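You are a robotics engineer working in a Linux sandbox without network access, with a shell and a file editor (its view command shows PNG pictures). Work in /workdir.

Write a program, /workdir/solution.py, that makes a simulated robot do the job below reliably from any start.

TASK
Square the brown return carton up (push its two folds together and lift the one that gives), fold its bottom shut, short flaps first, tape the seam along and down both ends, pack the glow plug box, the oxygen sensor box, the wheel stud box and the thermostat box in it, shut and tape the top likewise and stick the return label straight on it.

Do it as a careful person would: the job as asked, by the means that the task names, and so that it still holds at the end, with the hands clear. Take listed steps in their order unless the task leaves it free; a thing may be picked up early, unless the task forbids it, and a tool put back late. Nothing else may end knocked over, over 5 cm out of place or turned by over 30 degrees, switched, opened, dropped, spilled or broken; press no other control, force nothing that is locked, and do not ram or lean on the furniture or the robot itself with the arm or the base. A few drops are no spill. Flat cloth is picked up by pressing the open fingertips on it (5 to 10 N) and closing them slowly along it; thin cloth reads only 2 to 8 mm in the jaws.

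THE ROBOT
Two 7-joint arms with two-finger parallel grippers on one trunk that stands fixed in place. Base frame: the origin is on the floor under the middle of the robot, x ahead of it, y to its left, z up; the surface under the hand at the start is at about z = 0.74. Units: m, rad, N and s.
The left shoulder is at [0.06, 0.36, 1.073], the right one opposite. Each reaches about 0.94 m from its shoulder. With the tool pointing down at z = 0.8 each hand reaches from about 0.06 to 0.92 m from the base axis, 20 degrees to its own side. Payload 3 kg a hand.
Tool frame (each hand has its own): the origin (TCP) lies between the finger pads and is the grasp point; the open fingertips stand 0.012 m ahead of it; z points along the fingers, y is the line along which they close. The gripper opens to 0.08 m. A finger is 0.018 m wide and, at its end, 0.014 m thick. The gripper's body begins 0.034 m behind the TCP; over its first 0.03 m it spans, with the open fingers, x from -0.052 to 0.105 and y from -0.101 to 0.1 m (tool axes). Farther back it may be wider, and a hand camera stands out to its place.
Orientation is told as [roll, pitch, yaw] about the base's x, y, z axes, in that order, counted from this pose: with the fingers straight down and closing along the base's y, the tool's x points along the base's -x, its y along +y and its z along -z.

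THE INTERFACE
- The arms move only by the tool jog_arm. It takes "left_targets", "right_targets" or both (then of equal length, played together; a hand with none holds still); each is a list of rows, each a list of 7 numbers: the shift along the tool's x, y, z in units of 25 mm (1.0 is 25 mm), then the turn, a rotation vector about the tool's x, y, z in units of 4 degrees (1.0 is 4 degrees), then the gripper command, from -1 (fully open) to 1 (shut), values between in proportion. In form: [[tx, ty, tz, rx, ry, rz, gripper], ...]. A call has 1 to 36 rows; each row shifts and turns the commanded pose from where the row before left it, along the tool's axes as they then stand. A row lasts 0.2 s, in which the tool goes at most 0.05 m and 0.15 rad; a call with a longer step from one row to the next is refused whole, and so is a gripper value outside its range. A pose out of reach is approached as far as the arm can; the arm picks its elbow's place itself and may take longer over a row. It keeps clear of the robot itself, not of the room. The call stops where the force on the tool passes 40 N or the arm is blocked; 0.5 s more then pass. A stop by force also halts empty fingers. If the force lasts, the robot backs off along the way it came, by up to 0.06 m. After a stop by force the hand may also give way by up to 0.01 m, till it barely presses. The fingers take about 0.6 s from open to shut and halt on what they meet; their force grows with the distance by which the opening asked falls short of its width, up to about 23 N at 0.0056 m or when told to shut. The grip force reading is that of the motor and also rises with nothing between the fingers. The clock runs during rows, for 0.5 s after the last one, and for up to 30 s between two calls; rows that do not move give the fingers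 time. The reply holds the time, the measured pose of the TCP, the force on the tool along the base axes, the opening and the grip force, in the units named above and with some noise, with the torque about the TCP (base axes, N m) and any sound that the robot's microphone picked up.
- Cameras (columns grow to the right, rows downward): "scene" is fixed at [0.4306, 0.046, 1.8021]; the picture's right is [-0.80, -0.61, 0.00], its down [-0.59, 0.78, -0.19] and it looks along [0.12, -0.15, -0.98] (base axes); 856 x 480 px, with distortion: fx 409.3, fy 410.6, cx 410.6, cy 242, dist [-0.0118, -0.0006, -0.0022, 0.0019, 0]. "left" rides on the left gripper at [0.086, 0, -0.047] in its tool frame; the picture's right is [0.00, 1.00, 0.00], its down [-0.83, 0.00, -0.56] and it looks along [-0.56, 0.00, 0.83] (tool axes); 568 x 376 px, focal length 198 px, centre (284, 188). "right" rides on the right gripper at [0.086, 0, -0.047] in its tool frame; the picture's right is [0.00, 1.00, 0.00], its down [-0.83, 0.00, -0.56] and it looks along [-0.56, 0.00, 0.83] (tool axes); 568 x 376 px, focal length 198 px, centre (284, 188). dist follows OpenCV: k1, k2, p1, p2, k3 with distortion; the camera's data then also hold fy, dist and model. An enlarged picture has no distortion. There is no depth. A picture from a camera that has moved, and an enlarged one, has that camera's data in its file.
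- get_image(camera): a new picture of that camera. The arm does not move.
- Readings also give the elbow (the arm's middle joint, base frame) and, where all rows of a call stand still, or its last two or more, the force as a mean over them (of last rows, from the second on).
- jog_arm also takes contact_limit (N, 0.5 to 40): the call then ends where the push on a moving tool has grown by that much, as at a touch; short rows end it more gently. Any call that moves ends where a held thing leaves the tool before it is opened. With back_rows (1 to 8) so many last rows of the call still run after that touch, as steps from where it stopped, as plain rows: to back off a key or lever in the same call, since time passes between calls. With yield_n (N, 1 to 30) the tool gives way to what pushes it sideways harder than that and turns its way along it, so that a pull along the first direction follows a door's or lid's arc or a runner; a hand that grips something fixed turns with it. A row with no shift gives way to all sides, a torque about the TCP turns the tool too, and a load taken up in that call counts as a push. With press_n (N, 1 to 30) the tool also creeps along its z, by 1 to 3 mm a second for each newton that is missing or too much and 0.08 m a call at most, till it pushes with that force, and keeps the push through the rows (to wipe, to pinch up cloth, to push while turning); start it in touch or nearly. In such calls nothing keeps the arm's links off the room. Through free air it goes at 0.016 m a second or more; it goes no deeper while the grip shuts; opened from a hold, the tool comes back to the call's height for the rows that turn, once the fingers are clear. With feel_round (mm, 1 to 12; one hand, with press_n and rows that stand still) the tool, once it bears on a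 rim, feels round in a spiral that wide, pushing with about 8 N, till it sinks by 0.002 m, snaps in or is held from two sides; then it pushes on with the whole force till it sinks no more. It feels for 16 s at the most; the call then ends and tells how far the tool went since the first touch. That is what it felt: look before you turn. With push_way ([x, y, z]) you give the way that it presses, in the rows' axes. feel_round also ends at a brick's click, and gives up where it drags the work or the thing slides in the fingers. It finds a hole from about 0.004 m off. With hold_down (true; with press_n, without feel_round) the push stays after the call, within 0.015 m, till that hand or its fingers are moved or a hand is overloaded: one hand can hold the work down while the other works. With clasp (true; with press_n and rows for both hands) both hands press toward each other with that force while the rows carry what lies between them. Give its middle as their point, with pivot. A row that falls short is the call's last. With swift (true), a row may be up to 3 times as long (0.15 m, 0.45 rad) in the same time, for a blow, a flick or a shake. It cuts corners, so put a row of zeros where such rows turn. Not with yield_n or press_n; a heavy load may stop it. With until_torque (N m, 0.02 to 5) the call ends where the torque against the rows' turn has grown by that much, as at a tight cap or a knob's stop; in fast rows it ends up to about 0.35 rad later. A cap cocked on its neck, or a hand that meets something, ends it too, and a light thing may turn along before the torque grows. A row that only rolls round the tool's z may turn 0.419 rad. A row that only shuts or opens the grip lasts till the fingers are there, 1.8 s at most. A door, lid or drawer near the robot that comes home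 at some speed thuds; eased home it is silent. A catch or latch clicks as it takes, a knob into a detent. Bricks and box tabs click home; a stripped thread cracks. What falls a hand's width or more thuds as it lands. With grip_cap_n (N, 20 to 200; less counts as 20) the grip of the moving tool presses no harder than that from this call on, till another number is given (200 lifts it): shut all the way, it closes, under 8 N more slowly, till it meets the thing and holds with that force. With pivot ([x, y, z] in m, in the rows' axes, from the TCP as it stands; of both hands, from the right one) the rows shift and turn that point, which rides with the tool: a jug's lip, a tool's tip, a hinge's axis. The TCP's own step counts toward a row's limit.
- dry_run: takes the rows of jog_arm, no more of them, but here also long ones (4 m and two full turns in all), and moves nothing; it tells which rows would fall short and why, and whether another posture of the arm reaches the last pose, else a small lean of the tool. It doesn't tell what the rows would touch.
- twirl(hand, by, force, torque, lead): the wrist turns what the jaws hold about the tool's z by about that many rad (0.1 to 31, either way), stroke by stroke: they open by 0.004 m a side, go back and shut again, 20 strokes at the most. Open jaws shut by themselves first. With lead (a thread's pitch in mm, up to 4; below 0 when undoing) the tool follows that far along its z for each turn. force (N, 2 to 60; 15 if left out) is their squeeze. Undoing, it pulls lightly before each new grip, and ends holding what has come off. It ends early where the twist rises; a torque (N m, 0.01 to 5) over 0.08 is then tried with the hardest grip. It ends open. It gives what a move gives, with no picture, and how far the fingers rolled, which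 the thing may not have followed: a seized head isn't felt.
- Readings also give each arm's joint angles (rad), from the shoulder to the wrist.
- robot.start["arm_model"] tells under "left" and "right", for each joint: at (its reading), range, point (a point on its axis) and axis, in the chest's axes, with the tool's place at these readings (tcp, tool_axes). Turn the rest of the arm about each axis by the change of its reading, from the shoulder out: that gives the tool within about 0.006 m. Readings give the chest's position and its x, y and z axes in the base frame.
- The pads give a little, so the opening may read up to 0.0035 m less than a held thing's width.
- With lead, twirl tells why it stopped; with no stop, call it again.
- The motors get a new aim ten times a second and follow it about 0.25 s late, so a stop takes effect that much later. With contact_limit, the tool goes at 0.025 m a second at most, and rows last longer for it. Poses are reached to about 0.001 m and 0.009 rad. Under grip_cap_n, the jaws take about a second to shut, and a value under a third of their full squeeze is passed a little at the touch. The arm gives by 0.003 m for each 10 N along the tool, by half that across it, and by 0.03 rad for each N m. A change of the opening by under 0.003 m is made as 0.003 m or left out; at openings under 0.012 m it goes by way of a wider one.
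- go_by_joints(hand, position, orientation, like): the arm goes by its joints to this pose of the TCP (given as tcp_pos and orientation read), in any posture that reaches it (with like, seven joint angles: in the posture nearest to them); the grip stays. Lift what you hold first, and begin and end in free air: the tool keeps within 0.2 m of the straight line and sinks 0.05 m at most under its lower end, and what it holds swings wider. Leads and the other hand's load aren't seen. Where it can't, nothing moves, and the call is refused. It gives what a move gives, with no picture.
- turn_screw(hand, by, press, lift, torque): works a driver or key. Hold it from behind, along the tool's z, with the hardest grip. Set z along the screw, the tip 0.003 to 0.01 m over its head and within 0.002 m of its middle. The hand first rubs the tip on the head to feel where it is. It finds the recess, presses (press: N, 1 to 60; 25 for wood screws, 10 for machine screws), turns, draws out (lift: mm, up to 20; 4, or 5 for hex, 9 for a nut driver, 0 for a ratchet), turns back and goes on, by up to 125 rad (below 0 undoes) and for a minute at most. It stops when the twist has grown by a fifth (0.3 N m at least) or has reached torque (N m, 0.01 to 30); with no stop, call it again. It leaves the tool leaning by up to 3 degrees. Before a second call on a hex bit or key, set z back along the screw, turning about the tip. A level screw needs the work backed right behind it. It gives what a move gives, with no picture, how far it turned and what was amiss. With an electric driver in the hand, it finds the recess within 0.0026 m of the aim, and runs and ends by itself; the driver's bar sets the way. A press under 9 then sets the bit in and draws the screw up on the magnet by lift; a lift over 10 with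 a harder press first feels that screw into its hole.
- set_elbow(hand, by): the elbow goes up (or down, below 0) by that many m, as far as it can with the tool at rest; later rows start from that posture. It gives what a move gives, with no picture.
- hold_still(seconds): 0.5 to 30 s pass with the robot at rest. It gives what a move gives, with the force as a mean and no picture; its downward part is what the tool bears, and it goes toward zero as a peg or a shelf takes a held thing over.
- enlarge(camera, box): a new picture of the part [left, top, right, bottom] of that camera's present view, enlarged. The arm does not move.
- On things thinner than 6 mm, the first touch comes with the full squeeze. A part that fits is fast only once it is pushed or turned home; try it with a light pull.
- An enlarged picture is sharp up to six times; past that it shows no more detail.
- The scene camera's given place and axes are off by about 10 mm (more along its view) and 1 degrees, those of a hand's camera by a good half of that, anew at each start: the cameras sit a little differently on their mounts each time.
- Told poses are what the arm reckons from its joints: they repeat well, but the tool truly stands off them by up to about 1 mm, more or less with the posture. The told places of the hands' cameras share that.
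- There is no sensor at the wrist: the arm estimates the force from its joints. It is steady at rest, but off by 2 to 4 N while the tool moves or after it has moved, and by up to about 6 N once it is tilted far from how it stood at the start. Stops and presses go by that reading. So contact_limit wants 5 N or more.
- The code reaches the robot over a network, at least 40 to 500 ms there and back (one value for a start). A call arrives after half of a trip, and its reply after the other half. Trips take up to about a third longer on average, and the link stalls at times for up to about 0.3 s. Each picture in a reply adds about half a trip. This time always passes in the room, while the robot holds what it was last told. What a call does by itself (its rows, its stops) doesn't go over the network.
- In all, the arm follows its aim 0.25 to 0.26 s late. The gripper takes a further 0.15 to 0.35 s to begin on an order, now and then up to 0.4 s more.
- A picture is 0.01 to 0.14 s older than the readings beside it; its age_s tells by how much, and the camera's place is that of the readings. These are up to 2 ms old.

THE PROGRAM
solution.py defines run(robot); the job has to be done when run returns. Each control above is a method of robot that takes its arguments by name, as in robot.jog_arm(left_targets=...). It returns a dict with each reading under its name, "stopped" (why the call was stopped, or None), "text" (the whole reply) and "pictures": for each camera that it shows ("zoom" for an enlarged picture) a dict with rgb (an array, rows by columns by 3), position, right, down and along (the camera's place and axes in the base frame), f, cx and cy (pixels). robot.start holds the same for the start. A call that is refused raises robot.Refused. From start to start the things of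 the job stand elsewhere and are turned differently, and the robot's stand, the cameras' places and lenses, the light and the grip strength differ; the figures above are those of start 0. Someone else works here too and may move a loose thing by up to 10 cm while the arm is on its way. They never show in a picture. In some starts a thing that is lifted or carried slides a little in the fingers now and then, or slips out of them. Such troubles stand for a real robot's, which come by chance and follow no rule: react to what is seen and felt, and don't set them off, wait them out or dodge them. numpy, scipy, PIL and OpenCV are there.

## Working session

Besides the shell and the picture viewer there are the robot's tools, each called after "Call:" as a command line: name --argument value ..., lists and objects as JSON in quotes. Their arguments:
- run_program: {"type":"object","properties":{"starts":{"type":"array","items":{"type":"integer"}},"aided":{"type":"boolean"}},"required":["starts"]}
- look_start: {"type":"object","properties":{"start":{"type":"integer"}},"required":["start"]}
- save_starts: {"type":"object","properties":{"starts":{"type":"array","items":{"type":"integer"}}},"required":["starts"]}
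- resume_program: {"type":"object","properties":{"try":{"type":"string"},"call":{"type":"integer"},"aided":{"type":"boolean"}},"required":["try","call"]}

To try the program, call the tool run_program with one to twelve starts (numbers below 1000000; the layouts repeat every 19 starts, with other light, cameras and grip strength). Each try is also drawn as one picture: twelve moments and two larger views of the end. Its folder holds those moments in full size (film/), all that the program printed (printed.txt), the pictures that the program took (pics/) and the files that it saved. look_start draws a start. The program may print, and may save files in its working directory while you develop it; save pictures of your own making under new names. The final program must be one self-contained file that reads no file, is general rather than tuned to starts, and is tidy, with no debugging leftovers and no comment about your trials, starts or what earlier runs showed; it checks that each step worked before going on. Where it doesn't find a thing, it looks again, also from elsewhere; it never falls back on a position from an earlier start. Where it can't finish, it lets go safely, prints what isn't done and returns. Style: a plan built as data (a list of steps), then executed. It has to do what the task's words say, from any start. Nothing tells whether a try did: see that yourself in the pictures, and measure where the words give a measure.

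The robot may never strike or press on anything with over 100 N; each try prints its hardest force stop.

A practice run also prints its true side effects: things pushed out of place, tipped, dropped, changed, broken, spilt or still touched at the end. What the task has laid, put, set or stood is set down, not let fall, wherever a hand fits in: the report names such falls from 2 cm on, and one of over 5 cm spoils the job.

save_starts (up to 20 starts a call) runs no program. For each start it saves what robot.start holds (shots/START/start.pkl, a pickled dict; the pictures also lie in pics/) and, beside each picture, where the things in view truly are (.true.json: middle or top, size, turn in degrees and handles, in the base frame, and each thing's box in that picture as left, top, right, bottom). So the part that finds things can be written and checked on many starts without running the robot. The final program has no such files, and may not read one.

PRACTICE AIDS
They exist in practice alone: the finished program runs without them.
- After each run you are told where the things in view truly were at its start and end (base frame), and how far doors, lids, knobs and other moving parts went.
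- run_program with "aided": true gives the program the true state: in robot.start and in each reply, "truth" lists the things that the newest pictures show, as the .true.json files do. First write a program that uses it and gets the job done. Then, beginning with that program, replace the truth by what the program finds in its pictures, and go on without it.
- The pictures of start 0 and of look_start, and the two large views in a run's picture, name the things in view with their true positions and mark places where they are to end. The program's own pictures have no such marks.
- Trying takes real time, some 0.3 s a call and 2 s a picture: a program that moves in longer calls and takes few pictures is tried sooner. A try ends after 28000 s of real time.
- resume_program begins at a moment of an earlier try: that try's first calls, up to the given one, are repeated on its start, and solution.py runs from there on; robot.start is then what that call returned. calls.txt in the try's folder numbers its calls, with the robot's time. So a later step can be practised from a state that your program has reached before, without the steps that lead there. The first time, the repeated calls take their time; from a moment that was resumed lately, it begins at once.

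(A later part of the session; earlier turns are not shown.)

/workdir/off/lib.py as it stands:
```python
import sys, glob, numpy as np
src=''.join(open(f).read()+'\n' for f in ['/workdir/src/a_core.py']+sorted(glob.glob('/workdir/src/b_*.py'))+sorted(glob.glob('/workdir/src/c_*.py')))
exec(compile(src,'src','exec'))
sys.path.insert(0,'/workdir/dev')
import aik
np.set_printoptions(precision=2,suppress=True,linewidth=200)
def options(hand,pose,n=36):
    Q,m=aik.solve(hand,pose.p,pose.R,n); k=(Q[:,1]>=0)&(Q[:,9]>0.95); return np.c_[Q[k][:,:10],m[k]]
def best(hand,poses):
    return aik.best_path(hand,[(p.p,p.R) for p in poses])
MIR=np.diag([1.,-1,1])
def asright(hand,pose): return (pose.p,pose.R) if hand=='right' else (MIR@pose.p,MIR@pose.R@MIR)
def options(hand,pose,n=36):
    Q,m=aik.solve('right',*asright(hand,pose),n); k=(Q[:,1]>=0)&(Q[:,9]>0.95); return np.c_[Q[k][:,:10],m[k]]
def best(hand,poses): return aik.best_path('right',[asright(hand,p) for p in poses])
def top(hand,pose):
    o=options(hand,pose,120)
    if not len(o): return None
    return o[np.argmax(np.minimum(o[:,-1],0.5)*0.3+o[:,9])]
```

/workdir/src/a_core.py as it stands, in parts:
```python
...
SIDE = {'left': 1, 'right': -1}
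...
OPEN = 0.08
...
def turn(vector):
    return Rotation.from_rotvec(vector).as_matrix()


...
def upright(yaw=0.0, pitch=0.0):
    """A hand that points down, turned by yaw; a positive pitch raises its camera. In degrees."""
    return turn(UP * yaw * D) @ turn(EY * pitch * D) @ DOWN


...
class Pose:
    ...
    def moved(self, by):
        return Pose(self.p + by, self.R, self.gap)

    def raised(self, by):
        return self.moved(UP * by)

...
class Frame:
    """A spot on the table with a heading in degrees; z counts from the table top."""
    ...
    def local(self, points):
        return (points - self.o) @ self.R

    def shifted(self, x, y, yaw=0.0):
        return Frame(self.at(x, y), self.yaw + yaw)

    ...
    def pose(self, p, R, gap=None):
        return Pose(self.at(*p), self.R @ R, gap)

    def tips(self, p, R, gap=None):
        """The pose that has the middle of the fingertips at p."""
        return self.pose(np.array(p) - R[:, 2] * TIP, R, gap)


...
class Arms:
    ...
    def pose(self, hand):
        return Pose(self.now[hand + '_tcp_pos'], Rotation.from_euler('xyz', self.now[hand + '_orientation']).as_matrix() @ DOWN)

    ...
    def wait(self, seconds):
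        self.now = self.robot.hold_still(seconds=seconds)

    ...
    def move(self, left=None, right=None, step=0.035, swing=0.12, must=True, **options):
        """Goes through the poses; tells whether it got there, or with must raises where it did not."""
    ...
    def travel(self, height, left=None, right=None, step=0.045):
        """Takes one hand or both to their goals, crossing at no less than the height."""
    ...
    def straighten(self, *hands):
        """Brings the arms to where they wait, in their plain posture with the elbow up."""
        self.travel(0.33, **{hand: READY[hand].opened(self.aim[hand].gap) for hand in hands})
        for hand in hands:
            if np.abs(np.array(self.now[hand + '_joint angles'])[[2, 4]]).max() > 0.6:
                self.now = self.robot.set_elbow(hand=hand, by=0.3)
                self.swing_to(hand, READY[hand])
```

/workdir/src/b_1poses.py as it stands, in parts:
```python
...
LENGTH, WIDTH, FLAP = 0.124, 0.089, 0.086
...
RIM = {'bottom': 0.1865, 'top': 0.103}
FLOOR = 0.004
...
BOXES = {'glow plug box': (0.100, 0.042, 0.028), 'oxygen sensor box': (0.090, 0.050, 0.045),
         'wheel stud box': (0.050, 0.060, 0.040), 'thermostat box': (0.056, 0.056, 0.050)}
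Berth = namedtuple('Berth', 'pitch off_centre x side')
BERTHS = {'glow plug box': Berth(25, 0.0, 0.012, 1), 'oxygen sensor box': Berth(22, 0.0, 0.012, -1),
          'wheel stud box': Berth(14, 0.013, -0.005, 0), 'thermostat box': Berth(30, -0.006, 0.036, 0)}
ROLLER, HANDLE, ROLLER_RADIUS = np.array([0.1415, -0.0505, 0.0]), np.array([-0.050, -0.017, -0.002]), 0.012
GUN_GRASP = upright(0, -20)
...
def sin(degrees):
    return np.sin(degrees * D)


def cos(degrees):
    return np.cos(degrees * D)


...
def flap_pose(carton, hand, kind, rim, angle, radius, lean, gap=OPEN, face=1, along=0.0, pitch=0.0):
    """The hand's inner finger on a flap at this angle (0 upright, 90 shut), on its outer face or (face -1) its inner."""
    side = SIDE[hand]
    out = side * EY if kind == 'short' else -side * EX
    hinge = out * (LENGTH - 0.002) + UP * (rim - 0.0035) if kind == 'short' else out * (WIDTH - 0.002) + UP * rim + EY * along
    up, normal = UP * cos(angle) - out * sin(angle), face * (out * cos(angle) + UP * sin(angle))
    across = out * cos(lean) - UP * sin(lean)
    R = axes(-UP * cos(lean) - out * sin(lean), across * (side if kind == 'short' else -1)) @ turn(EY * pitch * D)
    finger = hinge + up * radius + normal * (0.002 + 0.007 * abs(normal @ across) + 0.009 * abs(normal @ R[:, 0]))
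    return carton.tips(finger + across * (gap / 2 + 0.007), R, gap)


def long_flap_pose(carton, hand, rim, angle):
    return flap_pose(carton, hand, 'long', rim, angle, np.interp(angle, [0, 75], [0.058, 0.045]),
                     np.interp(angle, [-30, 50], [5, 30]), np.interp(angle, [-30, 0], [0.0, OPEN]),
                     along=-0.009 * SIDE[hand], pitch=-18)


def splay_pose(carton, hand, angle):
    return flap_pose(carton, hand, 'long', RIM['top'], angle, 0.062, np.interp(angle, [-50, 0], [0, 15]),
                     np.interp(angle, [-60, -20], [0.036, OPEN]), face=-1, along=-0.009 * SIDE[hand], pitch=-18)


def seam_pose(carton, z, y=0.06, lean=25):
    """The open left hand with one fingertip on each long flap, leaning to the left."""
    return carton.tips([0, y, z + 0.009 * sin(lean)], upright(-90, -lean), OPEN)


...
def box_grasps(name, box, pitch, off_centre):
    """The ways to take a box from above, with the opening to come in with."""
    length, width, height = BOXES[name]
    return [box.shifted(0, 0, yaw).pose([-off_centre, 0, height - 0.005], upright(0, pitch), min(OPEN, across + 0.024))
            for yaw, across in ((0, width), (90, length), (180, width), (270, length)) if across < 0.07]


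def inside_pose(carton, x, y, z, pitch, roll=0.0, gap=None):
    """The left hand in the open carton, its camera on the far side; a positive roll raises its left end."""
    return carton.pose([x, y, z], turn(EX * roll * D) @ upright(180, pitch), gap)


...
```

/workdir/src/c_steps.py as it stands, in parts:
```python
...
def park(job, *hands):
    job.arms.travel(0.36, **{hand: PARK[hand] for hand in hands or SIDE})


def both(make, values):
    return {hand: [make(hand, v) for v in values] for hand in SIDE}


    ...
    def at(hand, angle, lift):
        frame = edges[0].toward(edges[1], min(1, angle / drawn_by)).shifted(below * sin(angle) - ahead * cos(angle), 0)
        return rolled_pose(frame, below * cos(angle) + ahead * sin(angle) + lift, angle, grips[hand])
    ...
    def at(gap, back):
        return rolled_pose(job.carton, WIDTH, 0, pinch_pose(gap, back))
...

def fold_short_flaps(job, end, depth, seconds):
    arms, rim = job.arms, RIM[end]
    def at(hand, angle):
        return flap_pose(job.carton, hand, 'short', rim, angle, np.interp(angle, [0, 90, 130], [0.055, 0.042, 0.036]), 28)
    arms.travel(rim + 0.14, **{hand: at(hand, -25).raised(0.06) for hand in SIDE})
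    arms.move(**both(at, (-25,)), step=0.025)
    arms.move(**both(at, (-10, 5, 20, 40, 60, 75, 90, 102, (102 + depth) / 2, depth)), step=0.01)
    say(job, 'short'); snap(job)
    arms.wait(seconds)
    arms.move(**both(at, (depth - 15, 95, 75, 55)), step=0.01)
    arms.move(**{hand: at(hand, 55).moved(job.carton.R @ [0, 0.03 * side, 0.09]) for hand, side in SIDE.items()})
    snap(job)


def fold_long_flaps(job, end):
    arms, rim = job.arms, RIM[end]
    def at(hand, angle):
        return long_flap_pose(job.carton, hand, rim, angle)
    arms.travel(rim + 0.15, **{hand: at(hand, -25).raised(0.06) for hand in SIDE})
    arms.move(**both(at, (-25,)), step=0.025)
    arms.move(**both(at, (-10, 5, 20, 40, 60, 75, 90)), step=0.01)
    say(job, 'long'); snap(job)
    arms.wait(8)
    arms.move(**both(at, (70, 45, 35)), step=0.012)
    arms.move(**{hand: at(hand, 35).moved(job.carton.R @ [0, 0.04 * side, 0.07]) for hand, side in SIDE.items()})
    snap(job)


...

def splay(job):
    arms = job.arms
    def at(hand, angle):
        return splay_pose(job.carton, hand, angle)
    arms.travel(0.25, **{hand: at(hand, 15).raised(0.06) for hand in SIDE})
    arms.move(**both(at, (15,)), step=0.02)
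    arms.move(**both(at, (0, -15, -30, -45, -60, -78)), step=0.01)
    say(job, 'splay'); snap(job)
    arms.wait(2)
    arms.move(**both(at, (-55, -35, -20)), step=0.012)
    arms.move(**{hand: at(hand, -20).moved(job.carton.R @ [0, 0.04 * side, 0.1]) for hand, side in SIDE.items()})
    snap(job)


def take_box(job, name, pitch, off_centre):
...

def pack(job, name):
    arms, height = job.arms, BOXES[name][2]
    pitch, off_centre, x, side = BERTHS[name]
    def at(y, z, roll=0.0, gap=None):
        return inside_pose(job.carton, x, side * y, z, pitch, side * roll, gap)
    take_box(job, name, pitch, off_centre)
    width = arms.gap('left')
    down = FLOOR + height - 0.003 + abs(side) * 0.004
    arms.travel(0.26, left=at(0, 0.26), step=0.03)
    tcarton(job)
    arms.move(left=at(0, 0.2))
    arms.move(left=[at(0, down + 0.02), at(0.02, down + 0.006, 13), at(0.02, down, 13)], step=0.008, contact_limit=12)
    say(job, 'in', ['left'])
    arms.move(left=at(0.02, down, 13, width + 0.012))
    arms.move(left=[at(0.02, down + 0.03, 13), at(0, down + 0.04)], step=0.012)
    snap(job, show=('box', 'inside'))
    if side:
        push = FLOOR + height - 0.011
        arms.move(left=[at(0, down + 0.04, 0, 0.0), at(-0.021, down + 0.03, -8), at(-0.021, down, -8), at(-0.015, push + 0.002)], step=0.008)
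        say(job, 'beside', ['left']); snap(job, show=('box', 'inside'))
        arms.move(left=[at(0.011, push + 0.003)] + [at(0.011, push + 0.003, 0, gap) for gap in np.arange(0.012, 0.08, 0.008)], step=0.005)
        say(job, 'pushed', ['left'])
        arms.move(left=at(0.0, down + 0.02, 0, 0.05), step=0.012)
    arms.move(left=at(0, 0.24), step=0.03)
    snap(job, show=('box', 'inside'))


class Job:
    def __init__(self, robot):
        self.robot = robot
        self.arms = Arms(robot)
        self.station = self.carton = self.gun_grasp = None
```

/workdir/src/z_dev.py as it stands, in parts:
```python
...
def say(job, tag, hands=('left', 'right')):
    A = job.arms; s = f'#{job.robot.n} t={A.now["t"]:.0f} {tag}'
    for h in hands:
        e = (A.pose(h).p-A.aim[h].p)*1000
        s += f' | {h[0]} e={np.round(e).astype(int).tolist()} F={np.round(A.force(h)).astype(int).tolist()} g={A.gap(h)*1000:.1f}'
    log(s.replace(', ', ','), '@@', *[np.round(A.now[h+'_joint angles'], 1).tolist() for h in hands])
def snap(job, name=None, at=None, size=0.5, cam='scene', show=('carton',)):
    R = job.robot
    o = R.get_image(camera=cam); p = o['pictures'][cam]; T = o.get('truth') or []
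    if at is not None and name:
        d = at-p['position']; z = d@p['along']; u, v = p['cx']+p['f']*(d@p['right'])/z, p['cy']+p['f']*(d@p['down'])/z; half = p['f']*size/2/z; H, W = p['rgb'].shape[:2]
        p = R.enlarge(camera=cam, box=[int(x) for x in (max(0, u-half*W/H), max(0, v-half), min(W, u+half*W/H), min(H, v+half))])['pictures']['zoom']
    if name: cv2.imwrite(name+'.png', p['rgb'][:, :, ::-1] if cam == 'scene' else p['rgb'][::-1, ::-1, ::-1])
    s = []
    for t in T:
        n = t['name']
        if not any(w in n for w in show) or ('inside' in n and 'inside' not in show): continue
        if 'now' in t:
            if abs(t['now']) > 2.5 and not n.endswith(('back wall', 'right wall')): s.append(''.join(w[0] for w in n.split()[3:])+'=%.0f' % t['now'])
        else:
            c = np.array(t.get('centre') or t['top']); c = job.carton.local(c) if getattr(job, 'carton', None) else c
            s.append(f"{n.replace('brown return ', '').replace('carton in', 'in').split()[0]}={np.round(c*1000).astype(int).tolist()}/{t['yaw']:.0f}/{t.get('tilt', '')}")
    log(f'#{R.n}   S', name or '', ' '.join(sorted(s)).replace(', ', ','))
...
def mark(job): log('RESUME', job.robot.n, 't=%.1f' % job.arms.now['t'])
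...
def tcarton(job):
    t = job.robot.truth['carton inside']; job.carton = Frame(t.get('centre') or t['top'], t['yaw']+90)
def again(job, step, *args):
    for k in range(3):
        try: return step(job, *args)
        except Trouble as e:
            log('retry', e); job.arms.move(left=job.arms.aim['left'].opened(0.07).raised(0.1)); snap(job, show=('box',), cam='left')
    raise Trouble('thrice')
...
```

```bash
cd /workdir
python3 - <<'E'
p='src/b_1poses.py'; s=open(p).read()
a=s.index('def splay_pose'); b=s.index('def seam_pose')
s=s[:a]+'''def splay_pose(carton, hand, kind, angle):
    return flap_pose(carton, hand, kind, RIM['top'], angle, 0.062, np.interp(angle, [-50, 0], [0, 12]),
                     np.interp(angle, [-60, -20], [0.036, OPEN]), face=-1, along=-0.009 * SIDE[hand], pitch=-18 * (kind == 'long'))


'''+s[b:]
s=s.replace("Berth(25, 0.0, 0.012, 1)","Berth(24, 0.0, 0.009, 1)").replace("Berth(22, 0.0, 0.012, -1)","Berth(20, 0.0, 0.007, -1)").replace("Berth(14, 0.013, -0.005, 0)","Berth(14, 0.013, -0.006, 0)")
open(p,'w').write(s)
p='src/c_steps.py'; s=open(p).read()
s=s.replace("def splay(job):","def splay(job, kind):").replace("splay_pose(job.carton, hand, angle)","splay_pose(job.carton, hand, kind, angle)")
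s=s.replace("at(-0.021, down + 0.03, -8), at(-0.021, down, -8), at(-0.015, push + 0.002)]","at(-0.02, down + 0.03, -8), at(-0.02, push + 0.012, -8), at(-0.014, push + 0.012)]").replace("push + 0.003","push + 0.012").replace("push = FLOOR + height - 0.011","push = FLOOR + height / 2 + 0.008")
open(p,'w').write(s)
E
cat > src/t2.py <<'E'
def script(job):
    job.station = job.carton = Frame([0.595, -0.175], 10)
    job.arms.straighten('left')
    splay(job, 'short'); splay(job, 'long'); park(job, 'right'); mark(job)
    snap(job, show=('box', 'inside'))
    for name in BOXES:
        again(job, pack, name); mark(job)
    park(job, 'left'); snap(job, 'packed', job.carton.at(0, 0, 0.1), 0.4, show=('box', 'carton', 'inside'))
E
cd src && ./B t2.py
```

```text
(no output)
```

Call:
resume_program --try "057_start12" --call 168 --aided true

```text
start 12: the program ran to its end; ended at 541 s after 112 calls; force stops 0; side effects: none; picture: runs/061_start12/film.png
truly, at the start (base frame, m): brown return carton middle [0.596, -0.26, 0.742], turned -98.0 degrees; glow plug box middle [0.579, 0.056, 0.754], turned -21.0 degrees; brown return carton inside top [0.552, -0.253, 0.828], turned -98.0 degrees; oxygen sensor box middle [0.533, 0.187, 0.762], turned 28.0 degrees; wheel stud box middle [0.679, -0.04, 0.76], turned 98.0 degrees; thermostat box middle [0.667, 0.234, 0.765], turned -20.0 degrees; return label middle [0.792, 0.004, 0.815], turned -116.0 degrees; brown return carton left wall middle [0.601, -0.225, 0.749], turned to 2.0 degrees (shut 90.0, open 0.0); brown return carton left bottom flap middle [0.512, -0.212, 0.749], turned to 0.0 degrees (shut 90.0, open 0.0); brown return carton front bottom flap middle [0.503, -0.246, 0.742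], turned to 0.0 degrees (shut 90.0, open 0.0); brown return carton back wall middle [0.571, -0.428, 0.752], turned to 178.0 degrees (shut 90.0, open 0.0); brown return carton back bottom flap middle [0.479, -0.414, 0.752], turned to 0.0 degrees (shut 90.0, open 0.0); brown return carton left top flap middle [0.69, -0.238, 0.749], turned to 0.0 degrees (shut 90.0, open 0.0); brown return carton front top flap middle [0.689, -0.274, 0.742], turned to 0.0 degrees (shut 90.0, open 0.0); brown return carton back top flap middle [0.664, -0.442, 0.752], turned to 0.0 degrees (shut 90.0, open 0.0); label feeder middle [0.815, -0.007, 0.777], turned -116.0 degrees
truly, at the end (base frame, m): brown return carton middle [0.659, -0.135, 0.792], turned -67.0 degrees; glow plug box middle [0.58, -0.103, 0.761], turned -170.0 degrees; brown return carton inside top [0.58, -0.169, 0.748], turned -67.0 degrees; oxygen sensor box middle [0.623, -0.248, 0.77], turned 27.0 degrees; wheel stud box middle [0.562, -0.177, 0.764], turned 113.0 degrees; thermostat box middle [0.618, -0.154, 0.769], turned -157.0 degrees; return label middle [0.792, 0.004, 0.815], turned -116.0 degrees; brown return carton back top flap middle [0.473, -0.212, 0.876], turned to -40.6 degrees (shut 90.0, open 0.0)
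truly, parts that move: brown return carton left wall turns from 90 (shut) to 0 (open) degrees: 2 at the start, 2 to 90.8 on the way, 90.8 at the end; brown return carton left bottom flap turns from 90 (shut) to 0 (open) degrees: 0 at the start, 0 to 90 on the way, 89.8 at the end; brown return carton front bottom flap turns from 90 (shut) to 0 (open) degrees: 0 at the start, 0 to 90.2 on the way, 90.1 at the end; brown return carton back wall turns from 90 (shut) to 0 (open) degrees: 178 at the start, 89.2 to 178 on the way, 89.2 at the end; brown return carton back bottom flap turns from 90 (shut) to 0 (open) degrees: 0 at the start, 0 to 90.2 on the way, 90.1 at the end; brown return carton left top flap turns from 90 (shut) to 0 (open) degrees: 0 at the start, -77.2 to 0.6 on the way, -41.4 at the end; brown return carton front top flap turns from 90 (shut) to 0 (open) degrees: 0 at the start, -74.7 to 1 on the way, -39.9 at the end; brown return carton back top flap turns from 90 (shut) to 0 (open) degrees: 0 at the start, -75.1 to 1.2 on the way, -40.6 at the end
```

```bash
cd /workdir && ./dev/L | cut -c1-200; ./dev/M 1 900 packed 2>/dev/null
```

```text
#7 t=349 splay | l e=[0,-1,1] F=[1,-4,3] g=36.0 | r e=[0,-1,2] F=[0,1,2] g=36.0
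#8   S  carton=[87,-7,52]/-79/90 lbf=90 ltf=-77 lw=91 rbf=90 rtf=-74
#12   S  carton=[86,-6,52]/-79/90 lbf=90 ltf=-42 lw=91 rbf=90 rtf=-40
#16 t=363 splay | l e=[1,-1,3] F=[2,0,5] g=36.7 | r e=[-1,0,2] F=[-3,2,4] g=36.0
#17   S  bbf=90 btf=-75 carton=[89,-6,52]/-79/90 fbf=90 ftf=-74 lbf=90 ltf=-42 lw=91
#21   S  bbf=90 btf=-41 carton=[89,-6,52]/-79/90 fbf=90 ftf=-40 ltf=-42 lw=91 rtf=-40
RESUME 23 t=373.5
#24   S  glow=[138,294,14]/0/0 inside=[2,-6,8]/-79/ oxygen=[2,367,22]/28/0 thermostat=[143,395,25]/-18/0 wheel=[48,473,20]/-90/0
glow plug box room 0.006
#28 t=381 grip | l e=[1,-1,1] F=[1,-1,0] g=41.5
#29 t=382 lifted | l e=[1,-1,1] F=[0,-1,-2] g=41.5
#33 t=398 in | l e=[2,0,0] F=[0,0,-2] g=41.5
#36   S  glow=[10,22,20]/-169/6 inside=[-4,1,8]/-78/ oxygen=[6,374,22]/28/0 thermostat=[148,399,25]/-18/0 wheel=[54,478,20]/-90/0
#37 t=405 beside | l e=[2,0,0] F=[0,-1,-2] g=0.0
#38   S  glow=[-3,20,20]/-162/6 inside=[-15,-4,8]/-71/ oxygen=[6,374,22]/28/0 thermostat=[148,399,25]/-18/0 wheel=[54,478,20]/-90/0
#39 t=409 pushed | l e=[2,1,0] F=[-1,0,-2] g=75.8
#42   S  glow=[-11,68,21]/-139/0 inside=[-15,16,8]/-67/ oxygen=[6,374,22]/28/0 thermostat=[148,399,25]/-18/0 wheel=[54,478,20]/-90/0
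RESUME 42 t=411.8
oxygen sensor box room 0.037
#46 t=419 grip | l e=[2,0,0] F=[-1,0,1] g=49.0
#47 t=421 lifted | l e=[2,1,0] F=[0,0,-4] g=49.0
#51   !jog_arm stopped in row 20 (left hand): the force on the tool changed by as much as was asked; the commanded pose now lies on the row's line, as far along as the tool got
retry a move was cut short: stopped in row 20 (left hand): the force on the tool changed by as much as was asked; the commanded pose now lies on the row's line, as far along as the tool got
#52   !jog_arm heard: thud
#53   S  glow=[22,43,21]/-161/0 oxygen=[5,-14,28]/22/5 thermostat=[239,341,25]/-18/0 wheel=[164,438,20]/-90/0
oxygen sensor box room -0.002
#57 t=441 grip | l e=[1,-1,7] F=[-2,0,11] g=49.6
#58 t=443 lifted | l e=[1,1,0] F=[-1,0,-2] g=49.6
#62 t=454 in | l e=[1,0,1] F=[0,0,-1] g=49.6
#65   S  glow=[23,44,21]/-161/0 inside=[0,0,8]/-67/ oxygen=[7,-31,29]/23/8 thermostat=[240,340,25]/-18/0 wheel=[165,437,20]/-90/0
#66 t=460 beside | l e=[1,0,1] F=[-3,1,0] g=0.0
#67   S  glow=[24,43,22]/-161/6 inside=[0,0,8]/-67/ oxygen=[7,-31,29]/23/8 thermostat=[240,340,25]/-18/0 wheel=[165,437,20]/-90/0
#68 t=464 pushed | l e=[0,0,0] F=[0,-1,0] g=75.5
#71   S  glow=[26,59,21]/-169/0 inside=[1,-1,8]/-67/ oxygen=[9,-91,30]/27/0 thermostat=[240,340,25]/-18/0 wheel=[165,437,20]/-90/0
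RESUME 71 t=467.1
wheel stud box room 0.037
#75 t=476 grip | l e=[1,0,0] F=[0,0,0] g=49.3
#76 t=478 lifted | l e=[0,0,0] F=[1,0,-4] g=49.3
#78   !jog_arm heard: thud | stopped in row 5 (left hand): the held thing left the tool; the commanded pose is now the measured one
retry a move was cut short: stopped in row 5 (left hand): the held thing left the tool; the commanded pose is now the measured one
#80   S  glow=[26,59,21]/-169/0 oxygen=[9,-91,30]/27/0 thermostat=[240,340,25]/-18/0 wheel=[136,453,20]/-108/0
wheel stud box room 0.074
#84 t=486 grip | l e=[0,0,0] F=[0,0,-1] g=49.3
#85 t=488 lifted | l e=[0,0,0] F=[0,0,-5] g=49.3
#89 t=502 in | l e=[-2,-1,-1] F=[0,0,-2] g=49.3
#92   S  glow=[26,61,21]/-170/0 oxygen=[9,-90,30]/27/0 thermostat=[240,342,25]/-18/0 wheel=[-20,0,24]/113/0
#94   S  glow=[26,61,21]/-170/0 oxygen=[9,-90,30]/27/0 thermostat=[240,342,25]/-18/0 wheel=[-20,0,24]/113/0
RESUME 94 t=506.5
thermostat box room 0.105
#98 t=516 grip | l e=[-1,-1,-1] F=[1,0,-1] g=54.7
#99 t=517 lifted | l e=[-1,0,-1] F=[1,-1,-3] g=54.7
#103 t=531 in | l e=[-2,-1,-2] F=[0,0,-2] g=54.7
#106   S  glow=[26,61,21]/-170/0 oxygen=[9,-90,30]/27/0 thermostat=[41,-1,29]/-157/0 wheel=[-20,0,24]/113/0
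#108   S  glow=[26,61,21]/-170/0 oxygen=[9,-90,30]/27/0 thermostat=[41,-1,29]/-157/0 wheel=[-20,0,24]/113/0
RESUME 108 t=534.8
#112   S packed btf=-41 carton=[86,0,52]/-67/90 glow=[26,61,21]/-170/0 inside=[0,0,8]/-67/ oxygen=[9,-90,30]/27/0 thermostat=[41,-1,29]/-157/0 wheel=[-20,0,24]/113/0
END 112
offset 168 (061_start12)
```

```bash
cd /workdir && ./dev/L -v | grep "in |\|beside\|pushed" | sed 's/|.*@@//'; cat > off/a4.py <<'E'
from lib import *
import pickle
M=pickle.load(open('/workdir/shots/12/start.pkl','rb'))['arm_model']['left']
def fk(q):
    R=np.eye(3); t=np.zeros(3); A=[];P=[]
    for i in range(7):
        a=R@np.array(M['axis'][i]); p=R@(np.array(M['point'][i])+[0,0,1.0731])+t; A.append(a); P.append(p)
        Q=turn(a*(q[i]-M['at'][i])); R=Q@R; t=Q@(t-p)+p
    return np.array(A),np.array(P),R@(np.array(M['tcp'])+[0,0,1.0731])+t
C=Frame([0.595,-0.175],10).shifted(0.002,-0.006,1)
import re,subprocess
for l in subprocess.getoutput("/workdir/dev/L -v | grep 'in |\|beside\|pushed'").split('\n')[:3]:
    q=eval(l.split('@@')[1]); A,P,t=fk(q); print(l[:20],'tcp',C.local(t)*1000,'W',C.local(P[5])*1000,'ax6',A[5]@C.R,'ax5',A[4]@C.R)
E
cd off; python3 a4.py 2>/dev/null; cd ..; ls runs/061_start12/pics | head -30 | tr '\n' ' '
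```

```text
#33 t=398 in  [0.5, 1.2, 0.6, 1.2, -1.1, 1.1, -1.6]
#37 t=405 beside  [0.5, 1.2, 0.6, 1.2, -1.2, 0.9, -1.5]
#39 t=409 pushed  [0.4, 1.1, 0.6, 1.3, -1.2, 0.9, -1.5]
#62 t=454 in  [0.4, 1.1, 0.6, 1.4, -1.2, 0.7, -1.2]
#66 t=460 beside  [0.4, 1.0, 0.6, 1.4, -1.1, 1.0, -1.3]
#68 t=464 pushed  [0.4, 1.1, 0.6, 1.3, -1.1, 1.0, -1.3]
#89 t=502 in  [0.4, 1.1, 0.6, 1.3, -1.0, 1.0, -1.4]
#103 t=531 in  [0.5, 1.1, 0.5, 1.3, -1.2, 1.0, -1.2]
#33 t=398 in | l e=[ tcp [-31.41   8.98   0.94] W [-96.51  60.08 210.2 ] ax6 [ 0.95 -0.06  0.31] ax5 [-0.14  0.8   0.59]
#37 t=405 beside | l tcp [-28.46 -34.44  17.66] W [-96.51  60.08 210.2 ] ax6 [ 0.92 -0.12  0.38] ax5 [-0.14  0.8   0.59]
#39 t=409 pushed | l tcp [19.43  4.48 51.31] W [-58.41  93.93 242.57] ax6 [ 0.91 -0.08  0.41] ax5 [-0.19  0.79  0.59]
215_scene.json 215_scene.png 223_scene.json 223_scene.png 227_scene.json 227_scene.png 232_scene.json 232_scene.png 236_scene.json 236_scene.png 239_scene.json 239_scene.png 252_scene.json 252_scene.png 254_scene.json 254_scene.png 258_scene.json 258_scene.png 270_left.json 270_left.png 282_scene.json 282_scene.png 284_scene.json 284_scene.png 288_scene.json 288_scene.png 297_left.json 297_left.png 310_scene.json 310_scene.png 
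```

```bash
cd /workdir && ./dev/P 3 2 300 120 600 400 5 6 7
```

```text
(no output)
```

View /workdir/view/a.png

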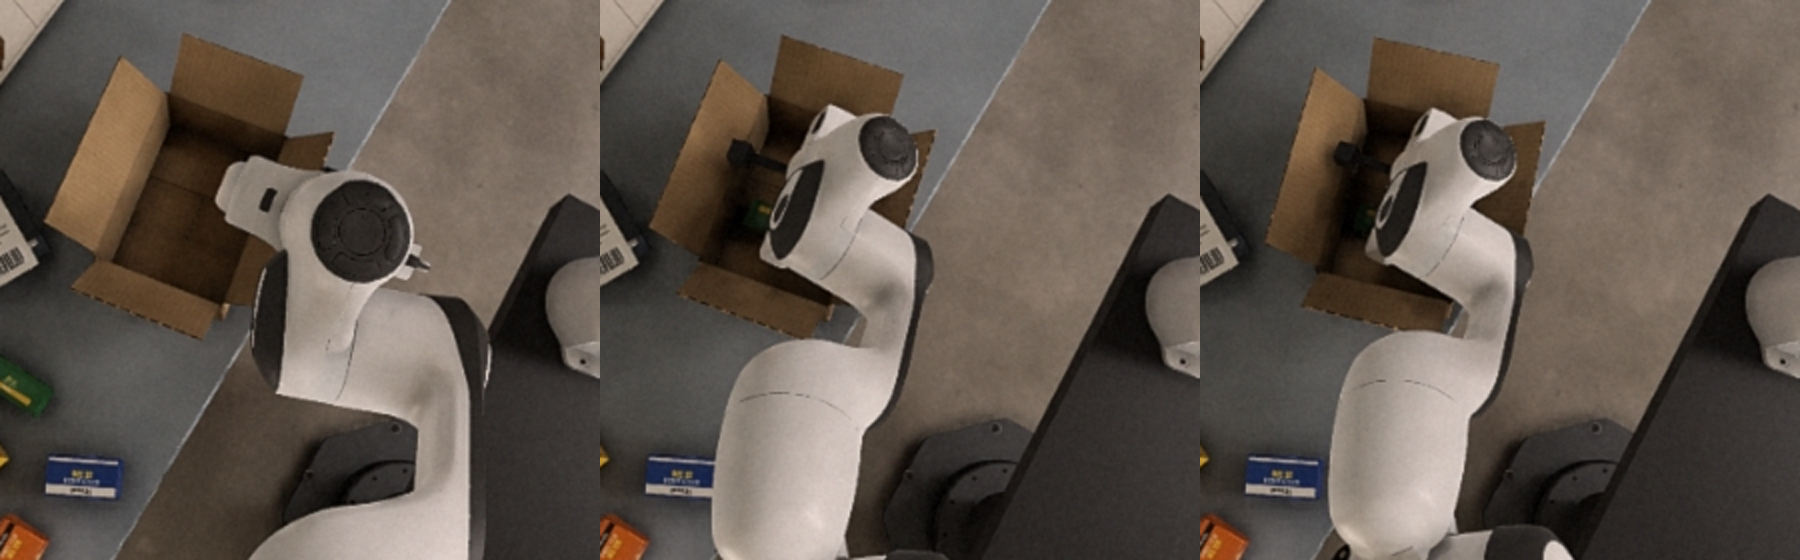

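```bash
cd /workdir && python3 - <<'E'
p='src/b_1poses.py'; s=open(p).read()
a=s.index("Berth = "); b=s.index("ROLLER, HANDLE,")
s=s[:a]+'''Berth = namedtuple('Berth', 'pitch off_centre x y roll')
BERTHS = {'glow plug box': Berth(22, 0.0, 0.008, 0.061, 30), 'oxygen sensor box': Berth(9, 0.0, -0.006, -0.059, -25),
          'wheel stud box': Berth(12, 0.014, -0.009, 0.0, 0), 'thermostat box': Berth(22, -0.016, 0.029, 0.0, 0)}
'''+s[b:]
s=s.replace("[-off_centre, 0, height - 0.005]","[-off_centre, 0, height - 0.001]")
open(p,'w').write(s)
p='src/c_steps.py'; s=open(p).read()
a=s.index("def pack"); b=s.index("class Job")
s=s[:a]+'''def pack(job, name):
    arms, berth = job.arms, BERTHS[name]
    take_box(job, name, berth.pitch, berth.off_centre)
    width = arms.gap('left')
    down = FLOOR * (2 if berth.roll else 1) + BOXES[name][2] * cos(berth.roll) + width / 2 * sin(abs(berth.roll)) + 0.0015
    def at(z, share, gap=None):
        return inside_pose(job.carton, berth.x, berth.y * share, z, berth.pitch, berth.roll * share, gap)
    arms.travel(0.26, left=at(0.26, 0), step=0.03)
    tcarton(job)
    arms.move(left=[at(0.2, 0.3), at(down + 0.07, 1)], step=0.02)
    arms.move(left=at(down, 1), step=0.008, contact_limit=12)
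    say(job, 'in', ['left']); snap(job, show=('box', 'inside'))
    for gap in (width + 0.008, width + 0.024) if berth.roll else (width + 0.009,):
        arms.move(left=at(down, 1, gap))
    snap(job, show=('box', 'inside'))
    arms.move(left=[at(down + 0.07, 1), at(0.24, 0)], step=0.02)
    snap(job, show=('box', 'inside'))


'''+s[b:]
s=s.replace("""def splay(job, kind):
    arms = job.arms
    def at(hand, angle):
        return splay_pose(job.carton, hand, kind, angle)""","""def splay(job, kind, far):
    arms = job.arms
    def at(hand, angle):
        return splay_pose(job.carton, hand, kind, max(angle, -far[hand]))""").replace("-45, -60, -78)","-45, -60, -78, -100)")
open(p,'w').write(s)
p='src/z_dev.py'; s=open(p).read()
s=s.replace("""            s.append(f"{n.replace""","""            if c[1] < 0.2 or 'box' not in n or 'all' in show: s.append(f"{n.replace""")
open(p,'w').write(s)
E
cat > src/t2.py <<'E'
def script(job):
    job.station = job.carton = Frame([0.595, -0.175], 10)
    job.arms.straighten('left')
    splay(job, 'short', dict(left=85, right=85)); splay(job, 'long', dict(left=100, right=78)); park(job, 'right'); mark(job)
    snap(job, show=('box', 'inside'))
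    for name in BOXES:
        again(job, pack, name); mark(job)
    park(job, 'left'); snap(job, 'packed', job.carton.at(0, 0, 0.1), 0.4, show=('box', 'carton', 'inside'))
E
cd src && ./B t2.py
```

```text
(no output)
```

Call:
resume_program --try "057_start12" --call 168 --aided true

```text
start 12: the program ran to its end; ended at 511 s after 104 calls; force stops 0; side effects: none; picture: runs/062_start12/film.png
truly, at the start (base frame, m): brown return carton middle [0.596, -0.26, 0.742], turned -98.0 degrees; glow plug box middle [0.579, 0.056, 0.754], turned -21.0 degrees; brown return carton inside top [0.552, -0.253, 0.828], turned -98.0 degrees; oxygen sensor box middle [0.533, 0.187, 0.762], turned 28.0 degrees; wheel stud box middle [0.679, -0.04, 0.76], turned 98.0 degrees; thermostat box middle [0.667, 0.234, 0.765], turned -20.0 degrees; return label middle [0.792, 0.004, 0.815], turned -116.0 degrees; brown return carton left wall middle [0.601, -0.225, 0.749], turned to 2.0 degrees (shut 90.0, open 0.0); brown return carton left bottom flap middle [0.512, -0.212, 0.749], turned to 0.0 degrees (shut 90.0, open 0.0); brown return carton front bottom flap middle [0.503, -0.246, 0.742], turned to 0.0 degrees (shut 90.0, open 0.0); brown return carton back wall middle [0.571, -0.428, 0.752], turned to 178.0 degrees (shut 90.0, open 0.0); brown return carton back bottom flap middle [0.479, -0.414, 0.752], turned to 0.0 degrees (shut 90.0, open 0.0); brown return carton left top flap middle [0.69, -0.238, 0.749], turned to 0.0 degrees (shut 90.0, open 0.0); brown return carton front top flap middle [0.689, -0.274, 0.742], turned to 0.0 degrees (shut 90.0, open 0.0); brown return carton back top flap middle [0.664, -0.442, 0.752], turned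 to 0.0 degrees (shut 90.0, open 0.0); label feeder middle [0.815, -0.007, 0.777], turned -116.0 degrees
truly, at the end (base frame, m): brown return carton middle [0.685, -0.166, 0.792], turned -80.0 degrees; glow plug box middle [0.596, -0.105, 0.761], turned -170.0 degrees; brown return carton inside top [0.6, -0.181, 0.748], turned -80.0 degrees; oxygen sensor box middle [0.61, -0.255, 0.77], turned 13.0 degrees; wheel stud box middle [0.579, -0.186, 0.764], turned 101.0 degrees; thermostat box middle [0.644, -0.174, 0.769], turned -170.0 degrees; return label middle [0.792, 0.004, 0.815], turned -116.0 degrees; brown return carton right top flap middle [0.626, -0.33, 0.87], turned to -44.7 degrees (shut 90.0, open 0.0)
truly, parts that move: brown return carton left wall turns from 90 (shut) to 0 (open) degrees: 2 at the start, 2 to 90.8 on the way, 90.8 at the end; brown return carton left bottom flap turns from 90 (shut) to 0 (open) degrees: 0 at the start, 0 to 90 on the way, 89.9 at the end; brown return carton front bottom flap turns from 90 (shut) to 0 (open) degrees: 0 at the start, 0 to 90.2 on the way, 90.2 at the end; brown return carton back wall turns from 90 (shut) to 0 (open) degrees: 178 at the start, 89.2 to 178 on the way, 89.2 at the end; brown return carton back bottom flap turns from 90 (shut) to 0 (open) degrees: 0 at the start, 0 to 90.2 on the way, 90.2 at the end; brown return carton left top flap turns from 90 (shut) to 0 (open) degrees: 0 at the start, -83.6 to 0.6 on the way, -45.4 at the end; brown return carton front top flap turns from 90 (shut) to 0 (open) degrees: 0 at the start, -75.6 to 1 on the way, -41.4 at the end; brown return carton back top flap turns from 90 (shut) to 0 (open) degrees: 0 at the start, -95 to 1.2 on the way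, -52.6 at the end
```

```bash
cd /workdir && ./dev/L | cut -c1-200; ./dev/M 1 700 packed 2>/dev/null
```

```text
#7 t=349 splay | l e=[0,0,2] F=[1,-2,2] g=36.0 | r e=[0,-1,1] F=[-1,3,2] g=36.4
#8   S  carton=[88,-7,52]/-79/90 lbf=90 ltf=-83 lw=91 rbf=90 rtf=-82
#12   S  carton=[87,-7,52]/-79/90 lbf=90 ltf=-46 lw=91 rbf=90 rtf=-45
#16 t=364 splay | l e=[2,-1,3] F=[2,-1,5] g=37.1 | r e=[0,0,2] F=[-1,2,2] g=36.0
#17   S  bbf=90 btf=-95 carton=[88,-6,52]/-80/90 fbf=90 ftf=-76 lbf=90 lw=91 rbf=90
#21   S  bbf=90 btf=-53 carton=[90,-7,52]/-80/90 fbf=90 ftf=-41 ltf=-45 lw=91 rtf=-45
RESUME 23 t=374.9
#24   S  inside=[4,-8,8]/-80/
glow plug box room 0.008
#28 t=382 grip | l e=[1,0,1] F=[0,0,0] g=41.1
#29 t=384 lifted | l e=[0,0,0] F=[0,0,-3] g=41.1
#33 t=397 in | l e=[0,-1,0] F=[0,0,-1] g=41.1
#34   S  glow=[9,67,32]/-170/30 inside=[0,0,8]/-80/
#37   S  glow=[9,77,21]/-170/0 inside=[0,1,8]/-80/
#39   S  glow=[9,77,21]/-170/0 inside=[0,1,8]/-80/
RESUME 39 t=402.1
oxygen sensor box room 0.039
#43 t=410 grip | l e=[0,0,1] F=[0,0,-1] g=49.0
#44 t=411 lifted | l e=[-1,-1,0] F=[1,0,-3] g=49.0
#48 t=422 in | l e=[2,0,-1] F=[0,0,-1] g=49.0
#49   S  glow=[9,76,21]/-170/0 inside=[0,0,8]/-80/ oxygen=[-4,-70,41]/10/25
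#52   S  glow=[9,76,21]/-170/0 inside=[0,0,8]/-80/ oxygen=[-3,-73,30]/15/0
#54   S  glow=[9,76,21]/-170/0 inside=[0,0,8]/-80/ oxygen=[-3,-73,30]/15/0
RESUME 54 t=427.8
wheel stud box room 0.022
#58 t=436 grip | l e=[-1,0,1] F=[-1,1,-1] g=59.2
#59 t=437 lifted | l e=[-1,0,0] F=[0,0,-4] g=59.2
#61   !jog_arm heard: thud | stopped in row 7 (left hand): the held thing left the tool; the commanded pose is now the measured one
retry a move was cut short: stopped in row 7 (left hand): the held thing left the tool; the commanded pose is now the measured one
#63   S  glow=[9,76,21]/-170/0 oxygen=[-3,-73,30]/15/0
wheel stud box room 0.044
#67 t=449 grip | l e=[0,0,0] F=[0,-1,0] g=49.3
#68 t=450 lifted | l e=[0,0,-1] F=[-1,1,-4] g=49.3
#70   !jog_arm heard: thud | stopped in row 16 (left hand): the held thing left the tool; the commanded pose is now the measured one
retry a move was cut short: stopped in row 16 (left hand): the held thing left the tool; the commanded pose is now the measured one
#72   S  glow=[9,76,21]/-170/0 oxygen=[-3,-73,30]/15/0
wheel stud box room 0.027
#76 t=461 grip | l e=[0,0,0] F=[-1,2,2] g=49.3
#77 t=462 lifted | l e=[-1,0,0] F=[2,0,-4] g=49.3
#81 t=474 in | l e=[0,0,0] F=[-1,1,-3] g=49.3
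#82   S  glow=[9,76,21]/-170/0 inside=[0,0,8]/-80/ oxygen=[-3,-73,30]/15/0 wheel=[-22,-1,27]/101/0
#84   S  glow=[9,76,21]/-170/0 inside=[0,0,8]/-80/ oxygen=[-3,-73,30]/15/0 wheel=[-22,-1,24]/101/0
#86   S  glow=[9,76,21]/-170/0 inside=[0,0,8]/-80/ oxygen=[-3,-73,30]/15/0 wheel=[-22,-1,24]/101/0
RESUME 86 t=477.7
thermostat box room 0.110
#90 t=487 grip | l e=[0,0,0] F=[0,0,-1] g=54.7
#91 t=488 lifted | l e=[1,0,1] F=[0,0,-4] g=54.7
#95 t=500 in | l e=[0,0,1] F=[0,0,-1] g=54.7
#96   S  glow=[9,76,21]/-170/0 inside=[0,0,8]/-80/ oxygen=[-3,-73,30]/15/0 thermostat=[46,-1,31]/-170/2 wheel=[-22,-1,24]/101/0
#98   S  glow=[9,76,21]/-170/0 inside=[0,0,8]/-80/ oxygen=[-3,-75,30]/13/0 thermostat=[45,-1,29]/-170/0 wheel=[-22,-1,24]/101/0
#100   S  glow=[9,76,21]/-170/0 inside=[0,0,8]/-80/ oxygen=[-3,-75,30]/13/0 thermostat=[45,-1,29]/-170/0 wheel=[-22,-1,24]/101/0
RESUME 100 t=504.3
#104   S packed carton=[86,0,52]/-80/90 glow=[9,76,21]/-170/0 inside=[0,0,8]/-80/ oxygen=[-3,-75,30]/13/0 rtf=-45 thermostat=[45,-1,29]/-170/0 wheel=[-22,-1,24]/101/0
END 104
offset 168 (062_start12)
```

```bash
cd /workdir
python3 - <<'E'
p='src/b_1poses.py'; s=open(p).read()
s=s.replace("Berth(9, 0.0, -0.006, -0.059, -25)","Berth(9, 0.0, -0.006, -0.062, -25)").replace("-0.009, 0.0, 0)","-0.009, 0.003, 0)").replace("0.029, 0.0, 0)","0.029, 0.003, 0)")
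s=s.replace("""    return carton.tips(finger + across * (gap / 2 + 0.007), R, gap)""","""    overhang = (FLAP - radius) * max(0.0, sin(-angle - lean)) * (face > 0)
    return carton.tips(finger + across * (gap / 2 + 0.007 + overhang), R, gap)""")
a=s.index('def long_flap_pose'); b=s.index('def splay_pose')
s=s[:a]+'''def folding_pose(carton, hand, kind, rim, angle):
    radius = np.interp(angle, [0, 90, 130], [0.057, 0.044, 0.036])
    return flap_pose(carton, hand, kind, rim, angle, radius, np.interp(angle, [-30, 50], [5, 29]), np.interp(angle, [-30, 0], [0.0, OPEN]),
                     along=-0.009 * SIDE[hand], pitch=-18 * (kind == 'long'))


def keeper_pose(carton, z):
    """The left hand with its body across both short top flaps at that height, and its shut fingers between them."""
    return carton.pose([-0.056, 0, z - 0.034], upright(0, -3), 0.0)


'''+s[b:]
open(p,'w').write(s)
p='src/c_steps.py'; s=open(p).read()
s=s.replace("return long_flap_pose(job.carton, hand, rim, angle)","return folding_pose(job.carton, hand, 'long', rim, angle)")
a=s.index("def fold_short_flaps"); b=s.index("def fold_long_flaps")
s=s[:a]+'''def fold_short_flaps(job, end, start, depth, seconds):
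    arms, rim = job.arms, RIM[end]
    def at(hand, angle):
        return folding_pose(job.carton, hand, 'short', rim, angle)
    arms.travel(rim + 0.14, **{hand: at(hand, start).raised(0.06) for hand in SIDE})
    arms.move(**both(at, (start,)), step=0.025)
    arms.move(**both(at, np.linspace(start, depth, 13)), step=0.01)
    say(job, 'short'); snap(job)
    arms.wait(seconds)
    arms.move(**both(at, (depth - 15, 90, 70, 50)), step=0.01)
    arms.move(**{hand: at(hand, 50).moved(job.carton.R @ [0, 0.03 * side, 0.09]) for hand, side in SIDE.items()})
    snap(job)


def fold_long_top_flaps(job):
    arms, carton, rim = job.arms, job.carton, RIM['top']
    def at(hand, *angles):
        return [folding_pose(carton, hand, 'long', rim, angle) for angle in angles]
    arms.travel(0.25, left=keeper_pose(carton, 0.24), right=at('right', -54)[0].raised(0.07))
    arms.move(left=keeper_pose(carton, 0.17), right=at('right', -54), step=0.02)
    arms.move(left=keeper_pose(carton, rim - 0.002), step=0.008)
    say(job, 'keep'); snap(job, 'keep', carton.at(0, 0, rim), 0.5)
    arms.move(right=at('right', *range(-40, 71, 10)), step=0.01)
    say(job, 'far70'); snap(job)
    arms.move(left=keeper_pose(carton, 0.22), step=0.02)
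    snap(job)
    arms.move(right=at('right', 80, 92), step=0.008)
    say(job, 'far90'); snap(job)
    arms.travel(0.22, left=at('left', -64)[0].raised(0.07))
    arms.move(left=at('left', -64), step=0.02)
    arms.move(left=at('left', *range(-50, 91, 10), 92), step=0.01)
    say(job, 'near90'); snap(job)
    arms.wait(8)
    arms.move(**{hand: at(hand, 70, 45, 25) for hand in SIDE}, step=0.012)
    arms.move(**{hand: at(hand, 25)[0].moved(carton.R @ [0, 0.04 * side, 0.07]) for hand, side in SIDE.items()})
    snap(job)


'''+s[b:]
open(p,'w').write(s)
E
cat > src/t2.py <<'E'
def script(job):
    job.station = job.carton = Frame([0.600, -0.181], 10)
    fold_short_flaps(job, 'top', -58, 112, 2); mark(job)
    fold_long_top_flaps(job); park(job); mark(job)
    snap(job, 'folded', job.carton.at(0, 0, 0.1), 0.5, show=('gun', 'carton'))
    job.arms.travel(0.25, left=seam_pose(job.carton, 0.2)); 
    for z in (0.115, 0.108, 0.104, 0.1, 0.096):
        job.arms.move(left=seam_pose(job.carton, z), step=0.008); say(job, f'hold {z}', ['left']); snap(job)
E
cd src && ./B t2.py
```

```text
(no output)
```

Call:
resume_program --try "062_start12" --call 272 --aided true

```text
start 12: the program ran to its end; ended at 570 s after 41 calls; force stops 2, the hardest at 49 N; side effects: pr carton front top is still touched; pr carton back top is still touched; pr studs was dropped, not set down; wheel stud box was let fall 25 cm into its place; picture: runs/063_start12/film.png
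truly, at the start (base frame, m): brown return carton middle [0.596, -0.26, 0.742], turned -98.0 degrees; glow plug box middle [0.579, 0.056, 0.754], turned -21.0 degrees; brown return carton inside top [0.552, -0.253, 0.828], turned -98.0 degrees; oxygen sensor box middle [0.533, 0.187, 0.762], turned 28.0 degrees; wheel stud box middle [0.679, -0.04, 0.76], turned 98.0 degrees; thermostat box middle [0.667, 0.234, 0.765], turned -20.0 degrees; return label middle [0.792, 0.004, 0.815], turned -116.0 degrees; brown return carton left wall middle [0.601, -0.225, 0.749], turned to 2.0 degrees (shut 90.0, open 0.0); brown return carton left bottom flap middle [0.512, -0.212, 0.749], turned to 0.0 degrees (shut 90.0, open 0.0); brown return carton front bottom flap middle [0.503, -0.246, 0.742], turned to 0.0 degrees (shut 90.0, open 0.0); brown return carton back wall middle [0.571, -0.428, 0.752], turned to 178.0 degrees (shut 90.0, open 0.0); brown return carton back bottom flap middle [0.479, -0.414, 0.752], turned to 0.0 degrees (shut 90.0, open 0.0); brown return carton left top flap middle [0.69, -0.238, 0.749], turned to 0.0 degrees (shut 90.0, open 0.0); brown return carton front top flap middle [0.689, -0.274, 0.742], turned to 0.0 degrees (shut 90.0, open 0.0); brown return carton back top flap middle [0.664, -0.442, 0.752], turned to 0.0 degrees (shut 90.0, open 0.0); label feeder middle [0.815, -0.007, 0.777], turned -116.0 degrees
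truly, at the end (base frame, m): brown return carton middle [0.725, -0.166, 0.792], turned -83.0 degrees; brown return carton inside top [0.639, -0.176, 0.748], turned -83.0 degrees; oxygen sensor box middle [0.645, -0.247, 0.77], turned 13.0 degrees; wheel stud box middle [0.609, -0.181, 0.764], turned -174.0 degrees; thermostat box middle [0.667, 0.239, 0.765], turned -18.0 degrees; return label middle [0.792, 0.004, 0.815], turned -116.0 degrees; brown return carton back top flap middle [0.564, -0.182, 0.885], turned to 16.0 degrees (shut 90.0, open 0.0); brown return carton left top flap middle [0.629, -0.097, 0.841], turned to 87.4 degrees (shut 90.0, open 0.0); brown return carton front top flap middle [0.688, -0.17, 0.865], turned to 59.1 degrees (shut 90.0, open 0.0); brown return carton left wall middle [0.624, -0.054, 0.792], turned to 90.8 degrees (shut 90.0, open 0.0); brown return carton back wall middle [0.552, -0.184, 0.792], turned to 89.2 degrees (shut 90.0, open 0.0); brown return carton right top flap middle [0.649, -0.253, 0.84], turned to 88.4 degrees (shut 90.0, open 0.0); brown return carton left bottom flap middle [0.629, -0.097, 0.745], turned to 89.7 degrees (shut 90.0, open 0.0); brown return carton back bottom flap middle [0.595, -0.179, 0.742], turned to 90.0 degrees (shut 90.0, open 0.0); brown return carton front bottom flap middle [0.682, -0.171, 0.742], turned to 90.0 degrees (shut 90.0, open 0.0); brown return carton right bottom flap middle [0.649, -0.253, 0.745], turned to 89.7 degrees (shut 90.0, open 0.0)
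truly, parts that move: brown return carton left wall turns from 90 (shut) to 0 (open) degrees: 2 at the start, 2 to 90.8 on the way, 90.8 at the end; brown return carton left bottom flap turns from 90 (shut) to 0 (open) degrees: 0 at the start, 0 to 90 on the way, 89.7 at the end; brown return carton front bottom flap turns from 90 (shut) to 0 (open) degrees: 0 at the start, 0 to 90.2 on the way, 90 at the end; brown return carton back wall turns from 90 (shut) to 0 (open) degrees: 178 at the start, 89.2 to 178 on the way, 89.2 at the end; brown return carton back bottom flap turns from 90 (shut) to 0 (open) degrees: 0 at the start, 0 to 90.2 on the way, 90 at the end; brown return carton left top flap turns from 90 (shut) to 0 (open) degrees: 0 at the start, -83.6 to 103.1 on the way, 87.4 at the end; brown return carton front top flap turns from 90 (shut) to 0 (open) degrees: 0 at the start, -75.6 to 88.5 on the way, 59.1 at the end; brown return carton back top flap turns from 90 (shut) to 0 (open) degrees: 0 at the start, -95 to 55.5 on the way, 16 at the end
```

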